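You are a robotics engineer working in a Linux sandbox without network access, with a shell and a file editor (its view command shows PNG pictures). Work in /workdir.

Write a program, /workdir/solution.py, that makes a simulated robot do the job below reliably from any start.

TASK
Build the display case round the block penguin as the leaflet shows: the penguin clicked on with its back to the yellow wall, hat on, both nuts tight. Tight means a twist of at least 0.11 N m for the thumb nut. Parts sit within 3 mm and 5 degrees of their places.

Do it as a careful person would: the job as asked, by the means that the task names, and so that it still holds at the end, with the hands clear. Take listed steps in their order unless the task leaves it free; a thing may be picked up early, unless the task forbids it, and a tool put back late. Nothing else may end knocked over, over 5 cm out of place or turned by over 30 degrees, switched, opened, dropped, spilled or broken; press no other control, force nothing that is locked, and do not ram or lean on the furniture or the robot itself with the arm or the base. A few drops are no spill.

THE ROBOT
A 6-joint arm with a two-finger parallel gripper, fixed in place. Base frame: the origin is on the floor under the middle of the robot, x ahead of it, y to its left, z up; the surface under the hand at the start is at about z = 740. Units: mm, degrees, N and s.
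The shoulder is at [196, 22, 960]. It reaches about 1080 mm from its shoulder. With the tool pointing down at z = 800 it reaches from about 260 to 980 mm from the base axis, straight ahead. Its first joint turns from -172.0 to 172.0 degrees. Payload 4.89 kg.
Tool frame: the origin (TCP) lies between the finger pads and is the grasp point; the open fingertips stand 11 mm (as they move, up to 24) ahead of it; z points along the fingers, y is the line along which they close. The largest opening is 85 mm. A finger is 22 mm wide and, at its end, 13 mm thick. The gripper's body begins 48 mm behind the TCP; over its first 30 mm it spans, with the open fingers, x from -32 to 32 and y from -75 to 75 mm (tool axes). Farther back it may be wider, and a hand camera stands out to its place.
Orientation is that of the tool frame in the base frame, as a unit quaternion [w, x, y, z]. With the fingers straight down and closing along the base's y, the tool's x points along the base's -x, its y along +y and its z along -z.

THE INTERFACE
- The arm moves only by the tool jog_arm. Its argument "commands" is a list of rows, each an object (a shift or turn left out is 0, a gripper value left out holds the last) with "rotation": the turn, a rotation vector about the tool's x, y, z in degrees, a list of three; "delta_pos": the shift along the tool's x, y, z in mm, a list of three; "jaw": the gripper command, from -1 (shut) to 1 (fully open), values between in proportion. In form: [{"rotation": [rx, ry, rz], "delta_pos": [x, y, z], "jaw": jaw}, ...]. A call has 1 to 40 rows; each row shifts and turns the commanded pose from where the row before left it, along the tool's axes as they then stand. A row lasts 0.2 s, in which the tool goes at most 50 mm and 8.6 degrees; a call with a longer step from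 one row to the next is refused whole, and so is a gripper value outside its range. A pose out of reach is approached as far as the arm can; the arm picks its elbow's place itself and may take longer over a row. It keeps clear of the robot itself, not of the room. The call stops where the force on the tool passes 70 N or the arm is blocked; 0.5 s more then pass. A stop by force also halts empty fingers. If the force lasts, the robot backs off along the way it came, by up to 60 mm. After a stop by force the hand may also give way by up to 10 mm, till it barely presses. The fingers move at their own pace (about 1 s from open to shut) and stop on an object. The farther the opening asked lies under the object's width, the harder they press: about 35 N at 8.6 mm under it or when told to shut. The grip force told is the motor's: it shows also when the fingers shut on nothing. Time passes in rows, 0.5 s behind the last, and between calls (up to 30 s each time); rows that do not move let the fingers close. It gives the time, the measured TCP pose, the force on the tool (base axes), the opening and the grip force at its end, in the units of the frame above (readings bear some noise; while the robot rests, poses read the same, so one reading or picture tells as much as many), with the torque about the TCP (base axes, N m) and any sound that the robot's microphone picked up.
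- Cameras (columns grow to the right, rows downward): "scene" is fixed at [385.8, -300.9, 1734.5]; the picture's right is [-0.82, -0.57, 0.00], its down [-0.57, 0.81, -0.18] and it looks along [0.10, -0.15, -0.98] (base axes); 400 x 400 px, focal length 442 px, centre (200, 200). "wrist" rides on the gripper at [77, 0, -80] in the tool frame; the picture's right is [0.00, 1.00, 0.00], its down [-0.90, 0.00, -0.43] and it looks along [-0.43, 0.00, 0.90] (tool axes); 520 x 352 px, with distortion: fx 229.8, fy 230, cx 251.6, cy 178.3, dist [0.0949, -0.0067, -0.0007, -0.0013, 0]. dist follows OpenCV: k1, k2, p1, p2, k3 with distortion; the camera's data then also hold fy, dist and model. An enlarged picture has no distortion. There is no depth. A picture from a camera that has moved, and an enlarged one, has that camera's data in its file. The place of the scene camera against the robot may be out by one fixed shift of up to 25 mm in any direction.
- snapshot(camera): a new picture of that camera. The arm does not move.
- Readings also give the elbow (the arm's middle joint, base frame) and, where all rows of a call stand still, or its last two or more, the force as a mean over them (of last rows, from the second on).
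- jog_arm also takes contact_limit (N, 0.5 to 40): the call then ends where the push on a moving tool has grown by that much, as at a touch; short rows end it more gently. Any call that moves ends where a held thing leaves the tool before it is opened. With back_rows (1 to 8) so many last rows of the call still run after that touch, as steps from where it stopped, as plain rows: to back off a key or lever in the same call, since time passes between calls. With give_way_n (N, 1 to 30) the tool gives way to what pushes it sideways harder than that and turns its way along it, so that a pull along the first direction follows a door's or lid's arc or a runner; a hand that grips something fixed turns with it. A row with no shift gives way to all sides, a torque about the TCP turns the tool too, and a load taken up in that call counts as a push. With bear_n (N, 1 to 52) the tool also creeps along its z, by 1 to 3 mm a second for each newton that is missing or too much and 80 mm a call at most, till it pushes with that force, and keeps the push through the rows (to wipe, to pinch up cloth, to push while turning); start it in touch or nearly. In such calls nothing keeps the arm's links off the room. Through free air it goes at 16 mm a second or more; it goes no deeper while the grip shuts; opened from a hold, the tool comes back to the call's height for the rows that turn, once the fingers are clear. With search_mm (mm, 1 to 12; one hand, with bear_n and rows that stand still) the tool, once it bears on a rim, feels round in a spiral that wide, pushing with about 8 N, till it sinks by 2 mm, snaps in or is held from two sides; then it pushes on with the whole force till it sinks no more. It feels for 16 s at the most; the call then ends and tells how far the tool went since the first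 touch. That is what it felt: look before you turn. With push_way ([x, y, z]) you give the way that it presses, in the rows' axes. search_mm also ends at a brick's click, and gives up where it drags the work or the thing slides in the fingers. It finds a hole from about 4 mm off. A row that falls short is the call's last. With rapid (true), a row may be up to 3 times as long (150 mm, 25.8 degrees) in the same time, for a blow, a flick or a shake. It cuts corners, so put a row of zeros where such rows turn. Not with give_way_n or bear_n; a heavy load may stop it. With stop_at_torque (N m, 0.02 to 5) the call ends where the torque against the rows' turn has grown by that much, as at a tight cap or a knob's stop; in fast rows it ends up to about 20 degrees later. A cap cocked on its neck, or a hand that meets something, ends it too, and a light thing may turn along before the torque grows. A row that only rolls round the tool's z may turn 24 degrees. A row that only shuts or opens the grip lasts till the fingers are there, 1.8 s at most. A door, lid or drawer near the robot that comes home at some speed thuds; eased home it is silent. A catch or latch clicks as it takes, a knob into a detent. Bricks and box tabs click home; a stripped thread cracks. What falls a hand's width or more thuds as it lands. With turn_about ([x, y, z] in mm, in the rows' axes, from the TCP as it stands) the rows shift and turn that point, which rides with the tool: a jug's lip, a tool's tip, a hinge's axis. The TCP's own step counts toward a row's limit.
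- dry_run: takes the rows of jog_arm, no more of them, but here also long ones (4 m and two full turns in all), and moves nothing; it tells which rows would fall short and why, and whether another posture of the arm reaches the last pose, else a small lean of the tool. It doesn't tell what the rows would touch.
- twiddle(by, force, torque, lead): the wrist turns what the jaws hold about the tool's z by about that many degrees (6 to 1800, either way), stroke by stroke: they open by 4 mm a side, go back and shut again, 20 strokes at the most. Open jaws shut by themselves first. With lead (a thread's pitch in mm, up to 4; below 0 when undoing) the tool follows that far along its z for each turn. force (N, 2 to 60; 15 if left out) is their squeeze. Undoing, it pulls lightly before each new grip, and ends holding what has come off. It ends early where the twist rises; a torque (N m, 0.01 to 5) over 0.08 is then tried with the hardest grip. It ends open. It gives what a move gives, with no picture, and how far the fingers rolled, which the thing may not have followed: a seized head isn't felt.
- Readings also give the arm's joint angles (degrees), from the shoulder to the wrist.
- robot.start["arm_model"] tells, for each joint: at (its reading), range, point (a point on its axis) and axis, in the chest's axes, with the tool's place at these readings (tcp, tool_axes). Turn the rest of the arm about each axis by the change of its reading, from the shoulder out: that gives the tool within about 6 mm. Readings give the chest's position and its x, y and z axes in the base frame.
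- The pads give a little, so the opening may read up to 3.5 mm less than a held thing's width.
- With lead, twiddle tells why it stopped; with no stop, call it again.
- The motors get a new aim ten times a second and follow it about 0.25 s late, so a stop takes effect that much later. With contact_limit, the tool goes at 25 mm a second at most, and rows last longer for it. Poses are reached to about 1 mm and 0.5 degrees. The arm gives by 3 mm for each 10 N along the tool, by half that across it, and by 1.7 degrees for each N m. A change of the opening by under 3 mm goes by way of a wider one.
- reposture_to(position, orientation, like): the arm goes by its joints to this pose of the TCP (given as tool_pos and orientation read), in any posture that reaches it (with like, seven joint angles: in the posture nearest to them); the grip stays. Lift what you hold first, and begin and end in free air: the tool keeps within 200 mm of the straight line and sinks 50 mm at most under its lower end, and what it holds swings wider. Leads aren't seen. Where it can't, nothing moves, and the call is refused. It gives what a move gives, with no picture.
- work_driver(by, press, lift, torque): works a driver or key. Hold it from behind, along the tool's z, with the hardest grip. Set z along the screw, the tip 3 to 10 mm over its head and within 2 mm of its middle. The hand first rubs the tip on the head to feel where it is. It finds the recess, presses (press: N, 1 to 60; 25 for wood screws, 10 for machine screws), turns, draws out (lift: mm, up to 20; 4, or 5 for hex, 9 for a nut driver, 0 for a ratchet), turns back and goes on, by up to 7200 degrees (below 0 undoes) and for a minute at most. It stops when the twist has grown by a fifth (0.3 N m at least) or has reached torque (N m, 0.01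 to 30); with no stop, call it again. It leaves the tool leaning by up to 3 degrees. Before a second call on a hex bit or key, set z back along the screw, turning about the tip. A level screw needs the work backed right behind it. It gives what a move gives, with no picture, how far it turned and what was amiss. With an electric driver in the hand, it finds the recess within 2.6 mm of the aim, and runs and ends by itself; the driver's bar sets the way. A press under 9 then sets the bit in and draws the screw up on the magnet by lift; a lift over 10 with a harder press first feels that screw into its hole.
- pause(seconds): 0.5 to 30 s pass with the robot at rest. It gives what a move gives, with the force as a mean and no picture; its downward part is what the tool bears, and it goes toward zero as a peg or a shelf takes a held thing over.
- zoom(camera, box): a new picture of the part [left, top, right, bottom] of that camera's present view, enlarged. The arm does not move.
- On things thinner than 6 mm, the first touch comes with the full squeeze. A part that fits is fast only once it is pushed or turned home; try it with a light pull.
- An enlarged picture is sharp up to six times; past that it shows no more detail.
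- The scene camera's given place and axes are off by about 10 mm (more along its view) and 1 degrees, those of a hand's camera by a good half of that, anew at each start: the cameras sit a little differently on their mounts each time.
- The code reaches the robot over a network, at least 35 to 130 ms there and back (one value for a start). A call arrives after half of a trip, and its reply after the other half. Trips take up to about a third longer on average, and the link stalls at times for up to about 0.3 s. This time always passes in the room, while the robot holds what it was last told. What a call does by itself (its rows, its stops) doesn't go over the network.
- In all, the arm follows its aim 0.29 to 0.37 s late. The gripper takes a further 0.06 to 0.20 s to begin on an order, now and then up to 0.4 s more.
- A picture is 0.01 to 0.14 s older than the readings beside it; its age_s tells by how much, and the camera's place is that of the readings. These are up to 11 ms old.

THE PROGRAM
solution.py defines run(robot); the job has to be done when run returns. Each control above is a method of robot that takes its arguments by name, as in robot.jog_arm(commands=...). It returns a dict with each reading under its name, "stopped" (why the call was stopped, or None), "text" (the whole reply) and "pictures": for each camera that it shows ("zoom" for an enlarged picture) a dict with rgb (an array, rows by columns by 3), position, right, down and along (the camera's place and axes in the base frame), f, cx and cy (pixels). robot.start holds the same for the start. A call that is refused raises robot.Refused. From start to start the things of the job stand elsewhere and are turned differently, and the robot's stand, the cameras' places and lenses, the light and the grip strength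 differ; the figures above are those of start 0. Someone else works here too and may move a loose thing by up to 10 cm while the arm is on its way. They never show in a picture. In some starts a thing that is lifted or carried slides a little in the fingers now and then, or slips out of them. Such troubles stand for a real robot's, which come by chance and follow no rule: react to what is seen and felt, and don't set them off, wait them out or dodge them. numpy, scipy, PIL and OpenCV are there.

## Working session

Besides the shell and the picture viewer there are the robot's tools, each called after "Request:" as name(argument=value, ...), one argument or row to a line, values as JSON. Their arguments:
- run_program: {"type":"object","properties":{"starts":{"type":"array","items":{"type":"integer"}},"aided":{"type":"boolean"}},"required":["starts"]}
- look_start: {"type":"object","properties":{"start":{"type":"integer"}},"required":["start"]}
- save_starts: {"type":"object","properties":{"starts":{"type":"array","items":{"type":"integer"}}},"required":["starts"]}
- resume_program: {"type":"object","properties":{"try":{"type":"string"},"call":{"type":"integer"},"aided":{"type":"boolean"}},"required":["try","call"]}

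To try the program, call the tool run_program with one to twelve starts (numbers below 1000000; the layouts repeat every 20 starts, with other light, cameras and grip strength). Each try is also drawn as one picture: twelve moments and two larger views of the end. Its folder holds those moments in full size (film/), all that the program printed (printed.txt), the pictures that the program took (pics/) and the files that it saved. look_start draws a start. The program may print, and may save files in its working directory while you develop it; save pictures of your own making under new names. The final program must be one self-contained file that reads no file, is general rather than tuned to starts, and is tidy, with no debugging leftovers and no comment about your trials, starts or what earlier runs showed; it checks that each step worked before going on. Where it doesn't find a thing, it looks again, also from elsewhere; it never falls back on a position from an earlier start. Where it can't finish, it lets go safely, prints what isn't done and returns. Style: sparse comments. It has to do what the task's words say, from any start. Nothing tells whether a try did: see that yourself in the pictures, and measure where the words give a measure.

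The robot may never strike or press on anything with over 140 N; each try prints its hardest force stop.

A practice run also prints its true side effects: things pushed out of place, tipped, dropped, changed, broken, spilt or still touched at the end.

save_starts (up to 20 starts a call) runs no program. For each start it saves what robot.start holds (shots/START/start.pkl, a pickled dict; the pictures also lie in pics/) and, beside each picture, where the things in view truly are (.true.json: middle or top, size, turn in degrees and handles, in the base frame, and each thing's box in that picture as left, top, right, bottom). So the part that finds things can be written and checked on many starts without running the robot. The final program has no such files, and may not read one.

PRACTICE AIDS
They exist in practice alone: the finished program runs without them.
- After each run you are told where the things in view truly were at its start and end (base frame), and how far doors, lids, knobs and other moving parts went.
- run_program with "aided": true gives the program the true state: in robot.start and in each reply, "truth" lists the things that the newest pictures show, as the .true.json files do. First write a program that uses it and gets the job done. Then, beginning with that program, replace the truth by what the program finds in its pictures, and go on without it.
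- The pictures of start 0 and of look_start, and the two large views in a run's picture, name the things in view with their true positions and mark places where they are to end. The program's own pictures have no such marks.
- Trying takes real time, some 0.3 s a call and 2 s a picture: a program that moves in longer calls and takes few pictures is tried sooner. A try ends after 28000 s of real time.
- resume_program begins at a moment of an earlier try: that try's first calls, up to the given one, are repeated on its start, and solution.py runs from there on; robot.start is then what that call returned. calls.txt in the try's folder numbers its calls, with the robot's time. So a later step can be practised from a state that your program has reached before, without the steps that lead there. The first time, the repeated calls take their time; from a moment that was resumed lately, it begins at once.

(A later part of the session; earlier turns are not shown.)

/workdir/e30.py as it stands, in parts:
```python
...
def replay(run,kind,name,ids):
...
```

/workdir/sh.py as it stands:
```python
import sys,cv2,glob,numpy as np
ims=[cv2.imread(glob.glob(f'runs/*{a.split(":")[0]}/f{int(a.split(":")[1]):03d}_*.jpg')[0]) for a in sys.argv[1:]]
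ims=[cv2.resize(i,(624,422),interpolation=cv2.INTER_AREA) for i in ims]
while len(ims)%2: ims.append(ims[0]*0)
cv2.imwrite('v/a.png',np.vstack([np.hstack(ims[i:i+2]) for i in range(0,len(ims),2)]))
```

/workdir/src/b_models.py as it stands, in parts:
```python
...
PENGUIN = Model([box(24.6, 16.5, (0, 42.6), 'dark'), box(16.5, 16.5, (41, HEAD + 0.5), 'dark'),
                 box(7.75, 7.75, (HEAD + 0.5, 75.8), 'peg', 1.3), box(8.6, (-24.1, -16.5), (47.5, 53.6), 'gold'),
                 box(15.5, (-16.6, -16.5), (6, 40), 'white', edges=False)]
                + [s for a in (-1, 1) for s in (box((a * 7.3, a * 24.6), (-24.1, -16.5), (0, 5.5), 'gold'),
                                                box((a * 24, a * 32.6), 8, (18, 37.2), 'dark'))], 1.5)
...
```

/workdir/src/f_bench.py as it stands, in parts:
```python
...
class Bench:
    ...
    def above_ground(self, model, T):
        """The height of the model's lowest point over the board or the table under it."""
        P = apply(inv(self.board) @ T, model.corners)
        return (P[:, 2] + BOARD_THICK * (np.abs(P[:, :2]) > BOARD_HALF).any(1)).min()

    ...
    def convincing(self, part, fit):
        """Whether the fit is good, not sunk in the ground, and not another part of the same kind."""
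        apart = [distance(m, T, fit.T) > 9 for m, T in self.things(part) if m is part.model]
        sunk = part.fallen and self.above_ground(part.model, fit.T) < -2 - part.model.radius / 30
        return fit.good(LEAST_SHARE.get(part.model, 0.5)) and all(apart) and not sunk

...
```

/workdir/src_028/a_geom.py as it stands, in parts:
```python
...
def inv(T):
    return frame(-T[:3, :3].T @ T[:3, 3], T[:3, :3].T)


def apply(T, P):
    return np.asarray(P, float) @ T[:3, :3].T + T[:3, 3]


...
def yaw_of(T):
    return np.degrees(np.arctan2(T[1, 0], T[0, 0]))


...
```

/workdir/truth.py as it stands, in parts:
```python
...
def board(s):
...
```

```bash
cd /workdir && cat src/g_job.py
```

```text
# ---------------------------------------------------------------- the job

class Pinch:
    """Two opposite faces of a part, by their half length and span of height, and where to take them."""

    def __init__(self, headings, width, half, span, tips, asides=(), cost=0.0):
        self.headings, self.width, self.tips, self.cost = headings, width, tips, cost
        self.asides = [0] + [s * x for x in asides for s in (-1, 1)]
        self.face = lattice(np.linspace(-half, half, 13), np.linspace(*span, 25)).reshape(-1, 3)[:, [0, 2, 1]]


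SQUARE, ROUND = range(0, 360, 90), range(0, 360, 15)
PINCHES = {
    PENGUIN: [Pinch((90, 270), 33, 16, (43, 66), (45.5, 50), [6]),
              Pinch((0, 180), 33, 16, (10, 66), (55.5, 20), [6], 4)],
    HAT: [Pinch(SQUARE, 33, 16, (0, 18), (3.5, 6, 9, -1), [6])],
    POST: [Pinch(SQUARE, 18, 8, (0, 100), (64, 76, 82), [4])],
    PANE: [Pinch((0, 180), 3, 40, (0, 99), (71, 78), [15]), Pinch((0, 180), 3, 40, (0, 99), (71, 82, 55), [30], 5)],
    LID: [Pinch(ROUND, 26, 1, (5, 27), (8.5, 14))],
    NUT: [Pinch(ROUND, 22, 1, (4, 14), (3.3, 6), [5]),
          Pinch(range(0, 360, 45), 22, 1, (4, 14), (9.2, -7.6), [1.4, 2.6, 5], 4)]}
LEANS = [0] + [s * a for a in (8, 16, 24, 34, 45, 56, 67, 79, 90, 101, 113, 124, 135, 146) for s in (-1, 1)]
STEEPEST = 68.0
NUDGES = [(0, 0), (0, 0), (1.2, 0), (-1.2, 0), (0, 1.2), (0, -1.2)]
BRICKS, BRICK_SQUEEZE, FULL_SQUEEZE_MM = (PENGUIN, HAT), 24.0, 8.6
TWIST, LEAD, PANE_WIDTH = 0.17, 1.5, 80


class Grip:
    """A pose of the hand in a part's frame, and the part's width there."""

    def __init__(self, pose, width, cost):
        self.pose, self.width, self.cost = pose, width, cost


@functools.cache
def grips(model):
    """All grips that lay the pads well on the part, the plainest first."""
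    found = []
    for pinch in PINCHES[model]:
        reach = tip_reach(pinch.width)
        for (k, z), x, lean in itertools.product(enumerate(pinch.tips), pinch.asides, LEANS):
            G = shift(x, 0, z + 6) @ turn(y=lean) @ shift(z=reach - 6) @ DOWN
            P = apply(inv(G), pinch.face)
            covered = P[(np.abs(P[:, 0]) < 10) & (P[:, 2] < reach)]
            shut = clearance(hand_model(pinch.width + 3), turn(z=pinch.headings[0]) @ G, [(model, np.eye(4))], 1)
            if len(covered) and np.ptp(covered, axis=0).max() > 4.5 and shut > 0.5:
                cost = pinch.cost + 0.1 * min(abs(lean), 180 - abs(lean)) + (lean != 0) + 0.9 * (x != 0) + 2.0 * k
                found += [Grip(turn(z=heading) @ G, pinch.width, cost) for heading in pinch.headings]
    return sorted(found + edge_grips() * (model is PANE), key=lambda g: g.cost)


def edge_grips():
    """A pane with no room behind it is taken across its width, by a corner of each fingertip."""
    found = []
    for lean, z, side, heading in itertools.product((0, 25, 45, 58, 67, 80, 90, 105), (86, 70, 54), (-1, 1), (90, 270)):
        x = 6 * np.sin(np.radians(lean)) + 11 * abs(np.cos(np.radians(lean))) + 3
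        G = shift(side * x, 0, z) @ turn(y=side * lean) @ shift(z=tip_reach(PANE_WIDTH) - 6) @ DOWN
        found.append(Grip(turn(z=heading) @ G, PANE_WIDTH, 17 + min(abs(lean - 67) / 5, 5) - z / 16))
    return found


def twins(model, T):
    """The poses that look alike: posts and panes are the same either way up, and a nut all round."""
    if model is NUT and 45 < tilt_of(T) < 135:
        return [T @ turn(z=np.degrees(np.arctan2(T[2, 1], T[2, 0])))]
    flipped = T @ shift(z=2 * model.centre[2]) @ turn(y=180)
    return [U for U in (T, flipped) if U[2, 2] > -0.5] if model in FAINT else [T]


def overlap(model, hold, width):
    """How far the fingertips reach over a part so held."""
    return tip_reach(width) - apply(hold, model.corners)[:, 2].min()


class Choice:
    def __init__(self, merit, opening, T=None, grip=None):
        """T is the part's pose, opening the hand's round it."""
        self.merit, self.opening, self.T, self.grip = merit, opening, T, grip


class Job(Bench):
    def __init__(self, robot):
        super().__init__(robot)
        self.planned_hold = self.first_hold = self.width = None
        self.spare, self.shunned, self.unsure = [], [], False
        self.arm.grip(0)
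        self.strength = self.arm.squeeze

    # ------------------------------------------------------------ planning

    def room(self, part, hand, T, width, margins, enough):
        """The best opening for the hand round the part at T, by the room that it leaves."""
        if lean_of(hand) > STEEPEST or not self.possible(hand, width):
            return None
        others, best = self.things(part), None
        back = hand @ shift(z=-overlap(part.model, inv(hand) @ T, width) - 12)
        if not self.possible(back, min(width + margins[0], OPEN)):
            return None
        for k, opening in enumerate(min(width + m, OPEN) for m in margins):
            model, room = hand_model(opening), enough
            if best and best.merit >= enough - k:
                break
            if not self.possible(hand, opening) or clearance(model, hand, [(part.model, T)], 1) < 0.9:
                continue
            for U in [hand] + [back, raised(hand, 25), raised(back, 40)] * int(lean_of(hand) > 5):
                room = clearance(model, U, others, room)
            room = clearance(WRIST, self.arm.unrolled(hand[:3, 3], hand[:3, 2]), others, room + 10) - 10
            if room > 0.8 and (best is None or room - k > best.merit):
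                best = Choice(room - k, opening)
        return best

    def seats(self, part):
        turns = [turn(z=yaw) for yaw in range(0, 360, SYMMETRY[part.model] * (2 if part.model is NUT else 1))]
        return [self.plinth.T @ part.seat @ U for U in turns]

    def free_spots(self, part):
        """The freest places on the board, well apart from each other, the best first."""
        spots = [self.board @ shift(*p) for p in lattice(range(-250, 251, 25), range(-100, 101, 25)).reshape(-1, 3)]
        room = np.array([clearance(part.model, T, self.things(part), 110) - gap(T, self.arm.aim) / 30 for T in spots])
        chosen = []
        for k in np.argsort(-room):
            if len(chosen) < 5 and room[k] > min(5, room.max() - 1) and all(gap(spots[k], T) > 70 for T in chosen):
                chosen.append(spots[k])
        return chosen

    def parking(self, part):
        """Free places where the part can stand upright."""
        if part.model is PANE:
            free = [T for T in self.stations(PANE) if clearance(PANE, T, self.things(part)[1:], 5) > 4]
            return [T @ turn(z=yaw) for T in free for yaw in (0, 180)]
        return [T @ turn(z=yaw) for T in self.free_spots(part) for yaw in range(0, 360, 45)]

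    def better_lies(self, part):
        """Free places where the part lies as it does now, but turned so that it can be stood up from there."""
        model, parking = part.model, self.parking(part)
        flat = frame(R=self.rest(model, twins(model, part.T)[0], 1e3)[:3, :3]) @ shift(*-model.centre)
        flat = raised(flat, -apply(flat, model.corners)[:, 2].min())
        lies = (spot @ turn(z=yaw) @ flat for spot in self.free_spots(part) for yaw in range(0, 360, 60))
        return list(itertools.islice((T for T in lies if self.best_grip(part, T, parking)), 4))

    def best_goal(self, part, hold, width, goals, on_plinth=False):
        best = None
        if hold[2, 2] > 0.1 and not on_plinth:  # taken from below, the part is laid on its side instead of upright
            side = max((turn(*s * 90 * hold[1, :3]) for s in (-1, 1)), key=lambda U: -(U @ inv(hold))[2, 2])
            side = raised(side, -apply(side, part.model.corners)[:, 2].min())
            goals = [T @ side if T[2, 2] > 0.9 else T for T in goals if T[2, 2] < 0.9 or part.T[2, 2] < -0.6]
        for goal in goals:
            hand = goal @ inv(hold)
            if on_plinth and part.model is NUT and (lean_of(hand) > 4 or abs(hold[0, 3]) > 2):
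                continue
            choice = self.room(part, hand, goal, width, (11, 7), 4)
            if choice:
                above = raised(hand, part.entry + 4)
                others = self.blockers(above, self.plinth, part) + [(part.model, above @ hold)]
                seen = on_plinth and self.sight(above, choice.opening, self.case(), self.plinth.T, others)
                roll = abs(self.arm.roll(hand)) / (60 if part.model is NUT and on_plinth else 200)
                merit = choice.merit + min(seen / 150, 1) - roll
                if best is None or merit > best.merit:
                    best = Choice(merit, choice.opening, goal)
        return best

    def best_grip(self, part, pose, goals, on_plinth=False):
        """The best grip that takes the part from that pose to one of the goals."""
        best = None
        for grip, T in itertools.product(grips(part.model), twins(part.model, pose)):
            if best and 13 - grip.cost < best.merit + 0.4:
                break
            hand = T @ grip.pose
            if on_plinth and lean_of(grip.pose) > STEEPEST or any(
                    gap(hand, U) < 8 and np.abs(np.diag(inv(U) @ hand)).min() > 0.97 for U in self.shunned):
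                continue
            take = self.room(part, hand, T, grip.width, (18, 12, 7), 8)
            if take and (best is None or take.merit + 5 - grip.cost > best.merit + 0.4):
                put = self.best_goal(part, inv(grip.pose), grip.width, goals, on_plinth)
                if put and (best is None or take.merit + put.merit - grip.cost > best.merit):
                    best = Choice(take.merit + put.merit - grip.cost, take.opening, T, grip)
        return best

    def plan(self, part):
        """A grip that leads to the part's seat, or else to a place where it can be taken anew."""
        self.spare, best = [], self.best_grip(part, part.T, self.seats(part), True)
        for places in (self.parking, self.better_lies):
            if best is None:
                self.spare = places(part)
                best = self.best_grip(part, part.T, self.spare)
        return best

    # ------------------------------------------------------------ taking a part

    def pick(self, part, choice):
        arm, model, G, width = self.arm, part.model, choice.grip.pose, choice.grip.width
        part.T = choice.T
        self.shunned.append(part.T @ G)  # unless it works
        self.travel(part.T @ G @ shift(z=-overlap(model, inv(G), width) - 12), choice.opening)
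        view = self.camera.shoot(apply(part.T, model.corners))
        fit = fit_edges(model, part.T, [view], [1, 1, 0, 0, 0, 0.7], 3, level_pivot(model, part.T),
                        self.blockers(view.hand, part))
        if fit.good(0.3 if model is HAT else 0.4, 15):
            part.T = fit.T
        elif part.doubted is None or distance(model, part.doubted, part.T) > 3:
            part.doubted = part.T  # if it is found here again, this view of it is merely poor
            self.shunned.pop()
            raise Failed(f'the {part.name} is not seen where it was')
        if not arm.move(part.T @ G, step=4, settle=2, contact_limit=6) and gap(arm.at, part.T @ G) > 2:
            raise Failed(f'the hand met something beside the {part.name}')
        if width == PANE_WIDTH:
            arm.move(shift(*-8 * np.sign(G[1, 3]) * part.T[:3, 1]) @ arm.aim, step=1, contact_limit=3)
        before = inv(arm.at) @ part.T
        arm.grip(width - FULL_SQUEEZE_MM * BRICK_SQUEEZE / self.strength if model in BRICKS else 0)
        if width == PANE_WIDTH:
            before = inv(arm.at) @ part.T
        self.held, self.width, self.planned_hold = part, width, inv(G)
        self.hold = shift(*(before - inv(G))[:3, 3] * [1, 0, 1]) @ inv(G)
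        if not self.holding():
            self.held = None
            arm.grip(choice.opening)
            raise Failed(f'the fingers missed the {part.name}')
        view = self.camera.shoot(apply(part.T, model.corners))
        fit = self.fit_hold(view, view.hand @ self.hold, [0.8, 0.3, 0.1, 0.2, 0.15, 2 if model is LID else 0.5], 2.5)
        self.first_hold = self.hold = inv(view.hand) @ fit.T if fit.good(0.5, 15) else self.hold
        way = part.T[:3, 2] if tilt_of(part.T) < 5 and part.T[2, 2] > 0 else np.array([0, 0, 1])
        if not arm.move(shift(*way * 28) @ arm.aim, step=4, contact_limit=15):
            if self.holding():
                self.release(choice.opening)
            raise Failed(f'the {part.name} would not lift')
        self.shunned.clear()

    def holding(self):
        return max(self.width - 3, 1.2) < self.arm.opening < self.width + 3 and self.arm.squeeze > 6

    def fit_hold(self, view, T, sigma, reach):
        pivot = inv(T) @ view.hand @ shift(z=8)
        return fit_edges(self.held.model, T, [view], sigma, reach, pivot, self.blockers(view.hand, self.held), None)

    def check_hold(self, view, doubt=False):
        """Finds whether the part has slid or swung in the fingers; a swing takes more to believe."""
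        model, first, last = self.held.model, view.hand @ self.first_hold, view.hand @ self.hold
        across = 0.12 + max(tilt_of(self.first_hold), lean_of(view.hand)) / 25
        starts = [last] + [raised(first, -d) for d in np.arange(4, overlap(model, self.first_hold, self.width), 7)]
        best = self.fit_hold(view, last, [0.1, 0.3, 0.3, 0.1, 0.1, 0.3], 1.5)
        for swing, gain in [(0.1, 1.1)] + [(3, 1.08 if doubt else 1.35)] * (model is not NUT):
            if best.share ** 2 * gain < 1:
                fit = max((self.fit_hold(view, T, [across, 0.3, 3, 0.2, swing, 0.5], 6) for T in starts), key=Fit.merit)
                best = fit if fit.merit() > gain * best.merit() else best
        if best.good(0.4, 12):
            self.hold = inv(view.hand) @ best.T
        return best

    # ------------------------------------------------------------ fitting a part

    def observe(self, doubt=False):
        """Takes a picture and brings the held part's and the plinth's poses up to date."""
        part = self.held
        if not self.holding():
            raise Failed(f'the {part.name} slipped out')
        view = self.camera.shoot(np.vstack([apply(self.arm.at @ self.hold @ U, part.model.corners)
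                                            for U in (np.eye(4), shift(z=-12))] + [apply(self.plinth.T, PLINTH.corners)]))
        self.check_hold(view, doubt)
        self.track_plinth([view])

    def offset(self, place):
        """The held part's pose in the frame of its place on the plinth."""
        return inv(self.plinth.T @ place) @ self.arm.aim @ self.hold

    def height(self, place):
        return (inv(self.plinth.T @ place) @ self.arm.at @ self.hold)[2, 3]

    def line_up(self, place, height, doubt):
        """Brings the held part's lower end over its place."""
        for _ in range(3):
            self.arm.move(raised(self.plinth.T @ place, height) @ inv(self.hold), step=3, settle=3, contact_limit=5)
            self.observe(doubt)
            miss = self.offset(place)
            if np.hypot(*miss[:2, 3]) < 0.7 and abs(miss[2, 3] - height) < 3 and np.linalg.norm(rotvec(miss)) < 1.2:
                return

    def sink(self, place, height, limit):
        """Lowers the held part to that height over its place; False if it met something first."""
        depth = self.offset(place)[2, 3] - height
        return self.arm.move(raised(self.arm.aim, -depth), step=4 if depth > 30 else 1.2, contact_limit=limit)

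    def click_home(self, place):
        for limit in (12, 20, 28):
            if 'snap' not in self.arm.heard:
                self.sink(place, -2 - limit / 3, limit)
        if 'snap' in self.arm.heard:
            return True
        self.observe()
        return self.height(place) < 1

    def slide_home(self, part, place):
        """Slides a post or pane down; its foot is leant outward, to pass the edge of the case's floor."""
        if not self.sink(place, FLOOR - BASE + 6, 8) and not self.sink(place, FLOOR - BASE + 6, 14):
            return False
        top = self.plinth.T @ shift(*part.seat[:2, 3], POST_TOP)
        upright = raised(self.arm.aim, -self.offset(place)[2, 3])

        def lean(angle, height):
            outward = turn(*angle * np.cross(unit(part.seat[:3, 3] * [1, 1, 0]), [0, 0, 1]))
            self.arm.move(top @ outward @ inv(top) @ raised(upright, height), step=2, settle=3, contact_limit=10)

        for angle in (0.4, 1.0, 1.8):
            lean(angle, FLOOR - BASE + 4)
            self.sink(place, -3, 4)
            if self.height(place) < 2:
                if part.model is PANE:  # back against that edge, it turns the posts square
                    lean(-0.5, self.height(place) + 0.7)
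                break
        return True

    def enter(self, part, place):
        """Feels the part into its place and presses it home; False if it stands on a rim."""
        for limit in (8, 16) if part.model in BRICKS else (4, 8):
            self.sink(place, part.entry - 7.5, limit)
            if self.height(place) < part.entry - 3.5:
                break
        else:
            return False
        if part.model in BRICKS:
            return self.click_home(place)
        if part.model is not LID:
            return part.model is NUT or self.slide_home(part, place)
        for limit in (8, 14):
            self.sink(place, -5, limit)
            if self.height(place) < 2.5:
                break
        return self.height(place) < 6

    def insert(self, part, goal):
        arm, place = self.arm, inv(self.plinth.T) @ goal
        self.travel(raised(goal, part.entry + 28 + 70 * (part.model is PENGUIN)) @ inv(self.hold))
        self.observe()
        for attempt, nudge in enumerate(NUDGES):
            self.line_up(place @ shift(*nudge), part.entry + 4, attempt > 0)
            if self.enter(part, place):
                return True
            free = arm.move(raised(arm.aim, part.entry + 4 - self.offset(place)[2, 3]), step=3, contact_limit=8)
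            if part.model is NUT and not free and self.holding():  # the thread has caught it
                return True
        return False

    def release(self, opening):
        arm, part = self.arm, self.held
        if arm.force[2] > 4:
            arm.move(raised(arm.aim, arm.force[2] / 4), step=3)
        part.T, self.held = arm.aim @ self.hold, None
        arm.grip(opening)
        arm.move(arm.aim @ shift(z=-overlap(part.model, self.hold, self.width) - 12), step=5, contact_limit=6)

    def set_down(self, part):
        arm = self.arm
        places = self.spare or self.parking(part)
        put = (self.best_goal(part, self.hold, self.width, places)
               or self.best_goal(part, self.planned_hold, self.width, places))
        if put is None:
            return self.lay_down(part)
        self.travel(raised(put.T, 50) @ inv(self.hold))
        for nudge in (0, 0, 1.3, -1.3, 2.6, -2.6, 4, -4):
            view = self.camera.shoot(np.vstack([apply(T, part.model.corners) for T in (arm.at @ self.hold, put.T)]))
            self.check_hold(view, True)
            goal = put.T @ shift(y=nudge) @ inv(self.hold)
            arm.move(raised(goal, 25), step=4, settle=2, contact_limit=5)
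            arm.move(raised(goal, -4), step=1.5, contact_limit=3)
            if not self.holding():
                raise Failed(f'the {part.name} slipped out')
            if part.model is not PANE or tilt_of(put.T) > 20 or gap(arm.at, goal) < 10:
                self.release(put.opening)
                part.T, part.fallen = put.T, bool(tilt_of(put.T) > 20)
                return
            arm.move(raised(arm.aim, 6), step=3)
        raise Failed(f'the {part.name} would not go into the rack')

    def lay_down(self, part):
        """Puts the part on the freest place of the board, just as it is held."""
        arm = self.arm
        middle = apply(arm.aim @ self.hold, part.model.centre)
        over = self.aloft(shift(*self.free_spots(part)[0][:3, 3] - middle) @ arm.aim)
        self.travel(over)
        arm.move(raised(over, -ALOFT - 40), step=4, contact_limit=4)
        self.release(self.width + 12)
        part.lose()

    def round_nut(self, part, roll):
        """The hand's pose with its fingertips a little above the lid, round the nut's rod."""
        tcp = apply(self.plinth.T @ part.seat, [0, 0, 5.5 + tip_reach(22)])
        return self.arm.unrolled(tcp, DOWN[:3, 2]) @ turn(z=roll)

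    def tighten(self, part):
        arm = self.arm
        for _ in range(6):
            arm.read(self.robot.twiddle(by=1200, force=15, torque=TWIST, lead=LEAD))
            arm.aim, self.held, part.T = arm.at.copy(), None, self.plinth.T @ part.seat
            tight = 'rose to the torque' in (arm.stopped or '')
            if tight or 'nothing' in (arm.stopped or ''):
                break
            arm.move(self.round_nut(part, arm.roll(arm.aim)), step=2, settle=2, contact_limit=5)
        arm.move(raised(arm.aim, 25), step=5, contact_limit=6)
        if not tight:
            part.fallen = True
            raise Failed(f'the {part.name} did not get tight')

    def inspect(self, part):
        """Whether the part is seen to sit in its place."""
        points = np.vstack([apply(p.T, p.model.corners) for p in (part, self.plinth)])
        views = self.close_views(part.model, part.T, points, 6, part)
        self.track_plinth(views)
        seat = min(self.seats(part), key=lambda T: np.linalg.norm(rotvec(inv(T) @ part.T)))
        for leeway in (2, 0.3):  # a fit that sinks into the case is repeated at the seat's height
            fit = fit_edges(part.model, seat, views, [0.7, 0.7, leeway, 0.7, 0.7, 2], 4,
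                            others=self.blockers(None, part), ground='board' if part.model is NUT else None)
            miss = inv(seat) @ fit.T
            if miss[2, 3] > -1.5:
                break
        part.placed = bool(fit.good(0.4, 15) and gap(seat, fit.T) < 2.5 and np.linalg.norm(rotvec(miss)) < 4.5)
        if part.placed:
            part.T = seat
        return part.placed

    def recover(self, part):
        arm = self.arm
        if self.held and not self.holding():  # it has fallen somewhere back along the way
            at = apply(arm.at @ self.hold, part.model.centre)
            back = (apply(part.T, part.model.centre) - at) * [1, 1, 0]
            self.held, self.unsure = None, True
            part.lose(at + back * min(1, 50 / (np.linalg.norm(back) + 1)))
        if self.aloft(arm.aim)[2, 3] > arm.aim[2, 3] + 1:
            arm.move(raised(arm.aim, 40) if self.held else arm.aim @ shift(z=-40), step=4, contact_limit=10)

    def attempt(self, part):
        if not self.held:
            self.locate(part)
            miss = (inv(self.plinth.T @ part.seat) @ part.T)[:3, 3]
            if part.model is NUT and np.hypot(*miss[:2]) < 3 and abs(miss[2]) < 10:
                self.travel(self.round_nut(part, 0), 34)
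                self.tighten(part)
                return self.inspect(part)
            if np.linalg.norm(miss) < 2.5 and self.inspect(part):
                return
            if self.unsure or self.shunned:
                self.look_round(part)
            self.unsure, choice = False, self.plan(part)
            if choice is None:
                self.shunned.clear()
                part.fallen = self.unsure = True
                self.swap(part)
                raise Failed(f'the {part.name} cannot be grasped')
            self.pick(part, choice)
        put = self.best_goal(part, self.hold, self.width, self.seats(part), True)
        if put is None or not self.insert(part, put.T):
            return self.set_down(part)
        if part.model is NUT:
            self.tighten(part)
        else:
            self.release(put.opening)
        self.inspect(part)

    def assemble(self, part):
        moved = False
        for _ in range(12):
            try:
                if moved:
                    self.locate(self.plinth)
                moved = False
                self.attempt(part)
            except Stuck:
                raise
            except Exception as trouble:
                print(f'{part.name}: {trouble}')
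                moved |= isinstance(trouble, Moved)
                self.recover(part)
            if part.placed:
                return
        raise Stuck(f'the {part.name} could not be fitted')

    def let_go(self):
        """Lays down what is held and lifts the hand clear."""
        with contextlib.suppress(Failed, self.robot.Refused):
            if self.held and self.holding():
                self.lay_down(self.held)
            self.held = None
            self.arm.move(self.aloft(self.arm.aim, 40), step=10, contact_limit=10)


def run(robot):
    job = Job(robot)
    try:
        job.take_stock()
        for part in job.parts:
            job.assemble(part)
        print('The case is built.')
    except Exception as trouble:
        print(f'Stopped: {trouble}. Not done:', ', '.join(p.name for p in job.parts if not p.placed))
    if job.board is not None:
        job.let_go()
```

```bash
cd /workdir && cat dbg.py | head -80; cat t13.py; cat sl.sh; cat e30.py
```

```text
# ======== debug hooks
import pickle, time, traceback
np.set_printoptions(precision=2, suppress=True, linewidth=200)
DBG = dict(n=0, views=0, truth=None, t=0, calls=0, fits=[])
LOG = open('log.txt', 'w')
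TRUE_NAMES = dict(CLOSED='case plinth', PLINTH='case plinth', LID='case lid', PENGUIN='block penguin', HAT='red bobble hat', NUT='thumb nut', POST='corner post', PANE='acrylic pane')
def P6(T):
    return 'p=%s r=%s' % (T[:3, 3], rotvec(T))
def note(*a):
    print('[%3d %.0fs]' % (DBG['calls'], DBG['t']), *a, file=LOG, flush=True)
def _name(model):
    return ([k for k, v in globals().items() if v is model] + ['model'])[0]
def _versus(model, T, truth):
    ts = [t for t in truth or [] if t['name'] == TRUE_NAMES.get(_name(model))]
    if not ts: return ''
    C = apply(T, model.corners); c = apply(T, model.centre)
    t = min(ts, key=lambda t: np.linalg.norm(t['centre'] - c))
    return 'ERR %s low %.1f yaw %.0f tilt %s' % ((c - t['centre']).round(1), C[:, 2].min() - t['foot_top_z'][0], wrap(yaw_of(T) - t["yaw"], SYMMETRY.get(model, 360)), t['tilt'])
def _overlay(m, T, v, others, ground, text):
    im = cv2.resize(v.rgb[:, :, ::-1].astype(np.uint8), None, fx=1.5, fy=1.5, interpolation=cv2.INTER_CUBIC)
    i, o, st = visible_edges(m, T, v, others, ground)
    for u, k in zip(v.project(apply(T, m.samples[i, :3])), st.any(1)):
        cv2.circle(im, tuple(np.rint(((u + .5) * 1.5 - .5) * 8).astype(int)), 7, (0, 255, 0) if k else (255, 0, 255), -1, cv2.LINE_AA, 3)
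    cv2.putText(im, text, (3, im.shape[0] - 6), 0, 0.5, (0, 0, 255), 1)
    return im
def _report(tag, model, T0, f, views, others=(), ground='board'):
    DBG['n'] += 1; name = _name(model); D = inv(T0) @ f.T
    note('f%03d' % DBG['n'], tag, name, 'v', [v.id for v in views], '%.2f n%d' % (f.share, f.count), 'd', np.r_[D[:3, 3], rotvec(D)].round(1), 'at', f.T[:3, 3].round(1), 'yaw %.1f tilt %.1f' % (yaw_of(f.T), tilt_of(f.T)), _versus(model, f.T, views[-1].truth))
    cv2.imwrite('f%03d_%s.jpg' % (DBG['n'], name), _overlay(model, f.T, views[-1], others, ground, '%s %s %.2f %d' % (tag, name, f.share, f.count)), [1, 85])
_fit = fit_edges
def fit_edges(model, T, views, sigma, reach=3.0, pivot=np.eye(4), others=(), ground='board', **kw):
    f = _fit(model, T, views, sigma, reach, pivot, others, ground, **kw)
    if DBG.get('group') is None: _report('fit', model, T, f, views, others, ground)
    else: DBG['group'].append((f, (model, T, f, views, others, ground)))
    return f
def _grouped(cls, name):
    inner = getattr(cls, name)
    def outer(self, *a, **k):
        DBG['group'] = g = []
        try: f = inner(self, *a, **k)
        finally: DBG['group'] = None
        for x, args in g:
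            if x is f: _report(name, args[0], g[0][1][1], *args[2:])
        if name == 'check_hold': note('      shares', ' '.join('%.2f/%d' % (x.share, x.count) for x, _ in g))
        return f
    setattr(cls, name, outer)
def _traced(cls, name):
    inner = getattr(cls, name)
    def outer(self, *a, **k):
        note('>', name, *[x.name for x in a if isinstance(x, Part)]); t = time.process_time()
        try: r = inner(self, *a, **k)
        except (Failed, Stuck) as e:
            note('< FAILED', name, e); raise
        except Exception:
            note('CRASH', traceback.format_exc()); print('CRASH'); raise
        if name == 'survey':
            for p in (self.plinth, *self.parts):
                if p.T is not None and not p.placed and p.model not in (POST, PANE): note('   ', p.name, p.T[:3, 3].round(), round(yaw_of(p.T)), round(tilt_of(p.T)), _versus(p.model, p.T, sum([v.truth or [] for v in a[0]], [])))
        if name == 'calibrate': note('    camera', P6(self.camera.error), r)
        if name == 'plan' and r: note('    grasp merit %.1f open %d at %s lean %.0f' % (r.merit, r.opening, r.grip.pose[:3, 3].round(), lean_of(r.grip.pose)))
        if name == 'inspect': note('    placed', r)
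        if time.process_time() - t > 3: note('<', name, 'cpu %.1f' % (time.process_time() - t))
        pickle.dump(dict(board=self.board, white=self.white, error=self.camera.error, parts={p.name: (p.T, p.placed) for p in (self.plinth, *self.parts)}), open('s%03d.pkl' % DBG['views'], 'wb'))
        return r
    setattr(cls, name, outer)
_top = globals().get('Job', Bench)
for _n in ('measure', 'check_hold'):
    if hasattr(_top, _n): _grouped(_top, _n)
for _n in ('survey', 'calibrate', 'examine', 'hunt', 'plan', 'pick', 'insert', 'set_down', 'tighten', 'release', 'inspect', 'recover', 'drag', 'lay_down', 'look_round', 'swap'):
    if hasattr(_top, _n): _traced(_top, _n)
_check = Job.check_hold
def check_hold(self, view, *a):
    pickle.dump(dict(model=_name(self.held.model), width=self.width, first=self.first_hold, hold=self.hold, others=[(_name(m), T) for m, T in self.blockers(view.hand, self.held)]), open('h%03d.pkl' % view.id, 'wb'))
    return _check(self, view, *a)
Job.check_hold = check_hold
_search = search
def search(model, *a, **k):
    r = _search(model, *a, **k); note('      search', _name(model), ' '.join('%.2f' % s for s, _ in r)); return r

DROPS = globals().get('DROPS', (0, 1, 2, 4, 5, 6, 7, 8))
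_travel = Job.travel
def travel(self, goal, opening=None):
    arm, part = self.arm, self.held
    if part is None or part not in self.to_drop: return _travel(self, goal, opening)
    self.to_drop.remove(part)
    up, over = self.aloft(arm.aim), self.aloft(goal)
    arm.move(up, step=20, settle=0)
    rows = arm.rows(up, over, 40); n = int(self.rng.integers(0, min(len(rows), 7)))
    rows = rows[:n + 3] + [{}] * 3
    rows[max(n - 2, 0)]['jaw'] = jaw_for(self.width + 6)
    arm.read(self.robot.jog_arm(commands=rows)); arm.aim = arm.at.copy()
    raise Failed('TEST DROP')
Job.travel = travel
def _run(robot):
    job = Job(robot)
    job.take_stock()
    job.rng = np.random.default_rng(int(time.time() * 1000))
    job.to_drop = [job.parts[k] for k in DROPS]
    for part in job.parts[:max(DROPS) + 1]:
        try: job.assemble(part)
        except Stuck as e:
            print('STUCK', e); job.let_go()
            if part.model in (POST, LID, PENGUIN, PANE): break
    print('Not done:', [p.name for p in job.parts if not p.placed])
# short log
grep -v -e search -e shares -e 'fit PLINTH' -e 'fit BOARD' -e '> plan' -e '> release' runs/$1/log.txt | sed -e "s/np.float64//; s/{'contact_limit': \([0-9]*\)}/cl\1/; s/jog_arm //; s/ M \[[^]]*\]//; s/  */ /g" | cut -c1-${2:-190}
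# replay first hunts after drops
from es import *
def hunts(run):
    L=open(f'runs/{run}/log.txt').read().split('\n');out=[]
    for i,l in enumerate(L):
        m=re.search(r'> (hunt|examine) (.*)',l)
        if m:
            for l2 in L[i+1:i+9]:
                if '> ' in l2 and '->' not in l2: break
                v=re.search(r'measure \w+ v \[([\d, ]+)\]',l2)
                if v: out.append((m[1],m[2],list(map(int,v[1].split(',')))));break
    return out
def state(run,ids):
    fs=[f for f in sorted(glob.glob(f'runs/{run}/s[0-9]*.pkl')) if int(f[-7:-4])<ids[0]]
    return mkjob(run,pickle.load(open(fs[-1],'rb')))
def replay(run,kind,name,ids):
    j=state(run,ids);vs=loadviews(run,ids,usemount=True);p=[p for p in j.parts if p.name==name][0];p.fallen=True;m=p.model;t=time.time()
    if kind=='hunt':
        mid=np.mean([v.on_plane(v.c,j.board[2,3]) for v in vs],0)
        A=sum(np.eye(3)-np.outer(v.pose[:3,2],v.pose[:3,2]) for v in vs);mid=np.linalg.solve(A,sum((np.eye(3)-np.outer(v.pose[:3,2],v.pose[:3,2]))@v.eye for v in vs))
        found=search(m,j.ways(p),j.spots_round(mid,130,max(m.radius/7,4),True),j.shades(vs,j.things(p)),6,12)
        f=j.best_of(p,[f for f in found[:4] if f[0]>.25],vs)
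    else:
        A=sum(np.eye(3)-np.outer(v.pose[:3,2],v.pose[:3,2]) for v in vs);mid=np.linalg.solve(A,sum((np.eye(3)-np.outer(v.pose[:3,2],v.pose[:3,2]))@v.eye for v in vs))
        found=search(m,j.ways(p),j.spots_round(mid,29,3.5,True),j.shades(vs,j.things(p)),5,8)
        f=j.best_of(p,found[:3],vs)
    print(run,kind,name,ids,f and '%.2f err %.1f'%(f.share,err(p,vs,f.T)[0]),'%.0fs'%(time.time()-t),flush=True)
    return j,p,vs,f
if __name__=='__main__':
    for run,lo,hi in (('031_start6',138,160),('031_start9',16,75)):
        for k,n,ids in hunts(run):
            if lo<=ids[0]<=hi and (k=='hunt' or run=='031_start6' or ids[0] in(22,27,55)): replay(run,k,n,ids)
```

```bash
cd /workdir && sh sl.sh 032_start13 170 | head -40; echo; sh sl.sh 032_start17 170 | head -60
```

```text
[ 2 5s] {} -> None [481.0, -446.1, 1122.3] F [0.61, 0.09, 0.28] w 85.3 0.2 
[ 12 17s] > survey plinth
[ 12 17s] plinth [ 579. -407. 745.] -136 0 ERR [-5.2 1.1 -2.6] low -3.3 yaw -0 tilt 0
[ 12 17s] penguin [ 682. -564. 745.] -85 0 ERR [-5.1 1.4 -3.1] low -3.0 yaw 1 tilt 0
[ 12 17s] hat [ 754. -178. 747.] 48 0 ERR [-5.3 3.4 -1.3] low -1.3 yaw 1 tilt 0
[ 12 17s] lid [ 540. -638. 745.] 29 0 ERR [-6.6 2.9 -2.5] low -3.0 yaw 0 tilt 0
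[ 12 17s] left nut [ 614. -233. 748.] -1 0 ERR [-5.3 4.6 -0.1] low -0.1 yaw -3 tilt 0
[ 12 17s] right nut [ 707. -453. 745.] 27 0 ERR [-5.4 1.6 -2.8] low -2.8 yaw -2 tilt 0
[ 12 17s] < survey cpu 12.2
[ 12 17s] > calibrate
[ 33 61s] camera p=[0.78 6.11 0.01] r=[-0.22 0.11 -0.3 ] True
[ 33 61s] < calibrate cpu 10.1
[ 33 61s] > survey
[ 33 61s] plinth [ 584. -409. 747.] -136 0 ERR [ 0.2 -0.8 -0.4] low -1.1 yaw -0 tilt 0
[ 33 61s] penguin [ 687. -568. 747.] -87 0 ERR [ 0.2 -1.9 -1.2] low -1.1 yaw -1 tilt 0
[ 33 61s] hat [ 760. -181. 747.] 51 0 ERR [ 0.7 -0.4 -0.8] low -0.8 yaw 4 tilt 0
[ 33 61s] lid [ 547. -643. 747.] 29 0 ERR [ 0.3 -1.8 -0.6] low -1.1 yaw -0 tilt 0
[ 33 61s] left nut [ 619. -239. 749.] 4 0 ERR [ 0.3 -0.9 0.8] low 0.7 yaw 2 tilt 0
[ 33 61s] right nut [ 713. -457. 748.] 18 0 ERR [ 1.1 -1.6 -0.3] low -0.3 yaw 4 tilt 0
[ 33 61s] < survey cpu 8.9
[ 33 61s] > examine penguin
[ 39 87s] f014 measure PENGUIN v [12, 13] 0.77 n530 d [-0.8 -0.6 0.1 -0. -0. 1.1] at [ 686.4 -567. 747. ] yaw -86.1 tilt 0.0 ERR [-0.4 -1.2 -1.1] low -1.0 yaw -0 tilt 0
[ 39 87s] f015 measure PENGUIN v [12, 13] 0.76 n523 d [-0. 0. 0. 0. 0. 0.1] at [ 686.4 -567. 747. ] yaw -86.0 tilt 0.0 ERR [-0.4 -1.2 -1.1] low -1.0 yaw -0 tilt 0
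[ 39 87s] < examine cpu 6.0
[ 39 87s] grasp merit 13.0 open 51 at [ 0. 0. 69.] lean 0
[ 39 87s] > pick penguin
[ 41 97s] {} -> None [687.1, -565.5, 947.0] F [0.13, 0.1, 0.29] w 51.0 0.1 
[ 43 101s] f016 fit PENGUIN v [14] 0.71 n252 d [-0.4 0.1 -0. 0. -0. 0.3] at [ 686.5 -566.5 747. ] yaw -85.8 tilt 0.0 ERR [-0.3 -0.8 -1.1] low -1.0 yaw 0 tilt 0
[ 45 107s] {} -> None [687.6, -566.8, 816.9] F [0.04, 0.11, 0.07] w 31.9 22.0 
[ 46 107s] f017 fit PENGUIN v [15] 0.76 n218 d [ 0.5 0.6 -0. 0. -0.2 0.1] at [ 686.6 -567.3 747.1] yaw -85.5 tilt 0.1 ERR [-0.2 -0.5 -1. ] low -1.0 yaw 0 tilt 0
[ 47 110s] > insert penguin
[ 49 114s] {} -> None [600.1, -431.5, 993.8] F [-0.22, 0.48, -0.18] w 39.5 0.0 {'heard': 'thud'}
[ 49 114s] < FAILED insert TEST DROP
[ 49 114s] > recover penguin
[ 49 114s] > hunt penguin
[ 51 121s] {} -> None [696.7, -512.9, 946.1] F [0.07, 0.25, -0.08] w 85.2 0.1 
[ 58 132s] f018 measure PENGUIN v [16, 17, 18] 0.51 n306 d [-0.9 2.5 -2.3 -0.7 -4.5 -6.6] at [ 772.7 -559.5 760.4] yaw 36.4 tilt 86.0 ERR [-17.5 11.7 0.8] low 6.8 yaw 147
[ 58 132s] f019 measure PENGUIN v [16, 17, 18] 0.53 n338 d [-2.4 -0.1 -3.9 -3.2 -0.3 -5.7] at [ 772. -558.3 756. ] yaw 35.9 tilt 80.7 ERR [-17.7 12.3 -0.2] low 2.0 yaw 14
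[ 58 132s] f020 measure PENGUIN v [16, 17, 18] 0.43 n95 d [ 3.5 1.9 -6.2 -0.6 -2.9 6.5] at [ 596.8 -392.8 901.7] yaw -172.1 tilt 89.6 ERR [-162. 111.2 137.5] low 131.8 ya
[ 58 132s] f021 measure PENGUIN v [16, 17, 18] 0.36 n114 d [ 3.4 -1.7 -0.3 4. -11.2 -0. ] at [ 565.4 -456.9 878.3] yaw -50.2 tilt 57.8 ERR [-180.7 104.8 135.7] low 125.4 

[ 2 4s] {} -> None [428.5, -198.1, 1124.3] F [0.18, 0.77, 0.39] w 84.9 0.1 
[ 12 16s] > survey plinth
[ 12 16s] plinth [ 530. -341. 747.] -113 0 ERR [-0.8 -0.7 -0.6] low -1.3 yaw -0 tilt 0
[ 12 16s] penguin [ 605. -430. 746.] 46 0 ERR [ 1.2 0.5 -2.4] low -2.3 yaw -0 tilt 0
[ 12 16s] hat [ 488. -139. 747.] 21 0 ERR [-0.9 1.8 0.8] low 6.8 yaw -2 tilt 18
[ 12 16s] lid [ 473. -517. 745.] -24 0 ERR [ 0.1 0.7 -2.1] low -2.6 yaw -0 tilt 0
[ 12 16s] left nut [ 377. -367. 748.] 22 0 ERR [ 1.2 -0.9 0.3] low 0.3 yaw 6 tilt 0
[ 12 16s] right nut [605. -44. 751.] 9 0 ERR [-0.1 0.5 3.3] low 3.3 yaw 3 tilt 0
[ 12 16s] < survey cpu 13.6
[ 12 16s] > calibrate
[ 33 59s] camera p=[ 2.68 -0.66 0.16] r=[-0.15 -0.58 -0.07] True
[ 33 59s] < calibrate cpu 10.3
[ 33 59s] > survey
[ 33 59s] plinth [ 531. -340. 746.] -113 0 ERR [ 0.1 -0. -1.1] low -1.8 yaw -0 tilt 0
[ 33 59s] penguin [ 607. -432. 745.] 36 0 ERR [ 1.8 -2.2 -3.4] low -3.3 yaw -10 tilt 0
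[ 33 59s] hat [ 488. -141. 745.] 23 0 ERR [-0.7 0.1 -1.5] low 4.5 yaw 0 tilt 18
[ 33 59s] lid [ 473. -519. 746.] -25 0 ERR [ 0.2 -0.9 -1.6] low -2.1 yaw -1 tilt 0
[ 33 59s] left nut [ 375. -368. 745.] -3 0 ERR [-1.1 -2.3 -2.8] low -2.8 yaw -4 tilt 0
[ 33 59s] right nut [605. -44. 747.] -15 0 ERR [-0.3 1.1 -1.1] low -1.2 yaw -6 tilt 0
[ 33 59s] < survey cpu 10.2
[ 33 59s] > examine penguin
[ 39 86s] f014 measure PENGUIN v [12, 13] 0.71 n431 d [-0.5 2.9 1.4 0. -0. 10.8] at [ 604.5 -430.1 746.1] yaw 46.8 tilt 0.0 ERR [ 0.3 0.3 -2. ] low -1.9 yaw 1 tilt 0
[ 39 86s] f015 measure PENGUIN v [12, 13] 0.72 n436 d [-0. 0. 0. -0. 0. -0.] at [ 604.5 -430.1 746.1] yaw 46.8 tilt 0.0 ERR [ 0.2 0.3 -2. ] low -1.9 yaw 1 tilt 0
[ 39 86s] < examine cpu 6.4
[ 39 86s] grasp merit 12.2 open 51 at [ 0. 0. 69.] lean 0
[ 39 86s] > pick penguin
[ 41 97s] {} -> None [604.7, -429.8, 945.8] F [0.12, 0.19, -0.04] w 51.0 0.1 
[ 43 102s] f016 fit PENGUIN v [14] 0.77 n165 d [-0.1 -0.1 0. -0. 0. -0.1] at [ 604.5 -430.3 746.1] yaw 46.7 tilt 0.0 ERR [ 0.3 0.1 -2. ] low -1.9 yaw 1 tilt 0
[ 45 108s] {} -> None [604.6, -430.9, 814.2] F [0.02, 0.17, -0.07] w 32.0 26.0 
[ 46 108s] f017 fit PENGUIN v [15] 0.96 n64 d [ 0.1 -0. -0. -0. 0.1 -0. ] at [ 604.4 -430.3 746.1] yaw 46.3 tilt 0.1 ERR [ 0.1 0. -2. ] low -2.0 yaw 0 tilt 0
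[ 47 110s] > insert penguin
[ 49 115s] {} -> None [576.3, -396.7, 989.0] F [-0.14, 0.18, -0.1] w 39.5 0.0 {'heard': 'thud'}
[ 49 115s] < FAILED insert TEST DROP
[ 49 115s] > recover penguin
[ 49 115s] > hunt penguin
[ 51 118s] {} -> None [646.7, -366.8, 947.3] F [0.12, 0.04, -0.2] w 85.4 0.1 
[ 58 130s] f018 measure PENGUIN v [16, 17, 18] 0.72 n524 d [ 2.6 -6.5 1.1 -7.7 -3.5 -6.3] at [ 641.1 -479.7 762. ] yaw 144.1 tilt 89.8 ERR [ 0.3 0. -2. ] low -2.4 yaw 0 t
[ 58 130s] f019 measure PENGUIN v [16, 17, 18] 0.51 n358 d [ 8.8 8.9 -2. 15.2 -4.7 5.8] at [ 688. -469.8 759.5] yaw -107.0 tilt 83.8 ERR [-11.4 -9.6 -0.2] low -6.5 yaw 10
[ 58 130s] f020 measure PENGUIN v [16, 17, 18] 0.57 n384 d [ 7.9 10.8 0.5 10.3 -11.3 5.3] at [ 650.2 -486.1 766.3] yaw 157.7 tilt 89.5 ERR [-0.3 -1.3 2.7] low -6.8 yaw 14
[ 58 130s] f021 measure PENGUIN v [16, 17, 18] 0.52 n355 d [ 5.2 5.5 0.4 4.4 -2.6 3.4] at [ 652.9 -428.5 756.9] yaw 22.9 tilt 65.9 ERR [ 4.3 -12.7 8.9] low -5.7 yaw -121 
[ 58 130s] > examine penguin
[ 64 153s] f022 measure PENGUIN v [19, 20] 0.67 n359 d [ 0.4 1.2 0.3 -0.3 -0.3 -0.2] at [ 641. -479.2 763.2] yaw 143.8 tilt 89.9 ERR [ 0.4 0.4 -0.6] low -1.1 yaw -0 tilt 
[ 64 153s] f023 measure PENGUIN v [19, 20] 0.68 n352 d [-0. -0.4 0.5 -2.3 0.1 -0.1] at [ 641.3 -478.8 762.8] yaw 143.9 tilt 87.6 ERR [0.7 0.9 0.6] low -1.4 yaw -0 tilt 90
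[ 64 153s] f024 measure PENGUIN v [19, 20] 0.68 n354 d [ 1.1 2.2 1.3 -2.3 -1. 10.2] at [ 641.3 -478.8 762.8] yaw 143.9 tilt 87.6 ERR [0.7 0.9 0.6] low -1.3 yaw -0 tilt 90
[ 64 153s] f025 measure PENGUIN v [19, 20] 0.34 n167 d [ 6.9 3.2 -9.5 6.9 -7.3 -2.6] at [ 654.4 -494.1 761.5] yaw 177.9 tilt 88.5 ERR [-7.4 -7.1 -1.3] low -4.1 yaw 34 til
[ 64 153s] f026 measure PENGUIN v [19, 20] 0.28 n128 d [-5.1 -1.6 -1.3 -1.6 -1.9 0.4] at [ 636.8 -451.8 750.8] yaw 65.6 tilt 51.4 ERR [ 2. -17.6 11.5] low -10.1 yaw -78 t
[ 64 153s] f027 measure PENGUIN v [19, 20] 0.72 n340 d [ 2.4 -2.3 -0.2 0.2 -2.6 2.2] at [ 641.1 -479.1 761.3] yaw 143.9 tilt 85.0 ERR [0.6 0.7 0.8] low -2.7 yaw -0 tilt 9
[ 64 153s] < examine cpu 11.9
[ 64 153s] < hunt cpu 25.9
[ 79 182s] > survey penguin
[ 79 182s] plinth [ 531. -340. 746.] -113 0 ERR [ 0.1 -0. -1.1] low -1.8 yaw -0 tilt 0
[ 79 182s] penguin [ 641. -480. 761.] 147 90 ERR [-1.7 0.8 -2.3] low -2.6 yaw 3 tilt 90
[ 79 182s] hat [ 488. -141. 745.] 23 0 ERR [-0.7 0.1 -1.5] low 4.5 yaw 0 tilt 18
[ 79 182s] lid [ 473. -519. 746.] -25 0 ERR [ 0.2 -0.9 -1.6] low -2.1 yaw -1 tilt 0
[ 79 182s] left nut [ 375. -368. 745.] -3 0 ERR [-1.1 -2.3 -2.8] low -2.8 yaw -4 tilt 0
[ 79 182s] right nut [605. -44. 747.] -15 0 ERR [-0.3 1.1 -1.1] low -1.2 yaw -6 tilt 0
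[ 79 182s] < survey cpu 11.9
[ 79 182s] > examine penguin
[ 85 205s] f028 measure PENGUIN v [26, 27] 0.67 n360 d [ 0.4 1.5 0.9 -0.2 -3.4 -0.2] at [ 641.1 -479.2 763. ] yaw 143.9 tilt 89.8 ERR [ 0.4 0.5 -0.6] low -1.2 yaw -0 tilt
[ 85 205s] f029 measure PENGUIN v [26, 27] 0.67 n359 d [-0. 0. -0. -0. 0. 0.] at [ 641.1 -479.2 763. ] yaw 143.9 tilt 89.7 ERR [ 0.4 0.5 -0.6] low -1.1 yaw -0 tilt 90
```

```bash
cd /workdir && export OMP_NUM_THREADS=1 && cat > e33.py <<'E'
from e30 import *
j,p,vs,f=replay('032_start17','examine','penguin',[19,20])
P=apply(inv(j.board)@f.T,PENGUIN.corners)
low=P[P[:,2]<1]
print(j.board[:3,3],yaw_of(j.board));print(np.round(low,1)); print(j.above_ground(PENGUIN,f.T), j.convincing(p,f))
print([t for t in vs[-1].truth if 'board' in t['name'] or 'leaf' in t['name']])
E
python3 e33.py; python3 sh.py 032_start17:22 032_start13:19
```

```text
032_start17 examine penguin [19, 20] 0.72 err 2.5 16s
[ 527.9  -337.26  746.23] -133.05173715232908
[[ 21.9 203.8  -1.3]
 [ 27.9 155.   -1.3]
 [-23.7 182.1  -4.9]
 [-29.8 181.3  -4.3]
 [-21.6 165.   -4.9]
 [-27.7 164.3  -4.3]
 [ 17.1 194.1  -0.9]
 [ 17.1 194.1  -0.8]
 [ 20.9 163.3  -0.9]
 [ 20.9 163.3  -0.8]
 [ 21.3 203.7  -8.9]
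 [ 15.8 203.1  -8.4]
 [ 21.9 203.8  -1.3]
 [ 16.5 203.2  -0.9]
 [ 23.4 186.6  -8.9]
 [ 18.  185.9  -8.4]
 [ 24.  186.7  -1.3]
 [ 18.6 186.   -0.9]
 [ 25.2 172.1  -8.9]
 [ 19.7 171.4  -8.4]
 [ 25.8 172.2  -1.3]
 [ 20.4 171.5  -0.9]
 [ 27.3 154.9  -8.9]
 [ 21.9 154.2  -8.4]
 [ 27.9 155.   -1.3]
 [ 22.5 154.3  -0.9]]
-8.910992837176526 False
[{'name': 'case leaflet', 'centre': [734.0, -560.0, 873.0], 'size': [420.0, 193.0, 265.0], 'yaw': -137.0, 'tilt': 0, 'foot_top_z': [740.0, 1005.0]}, {'name': 'case work board', 'centre': [528.0, -337.0, 754.0], 'size': [600.0, 310.0, 28.0], 'yaw': -133.0, 'tilt': 0, 'foot_top_z': [740.0, 768.0]}]
```

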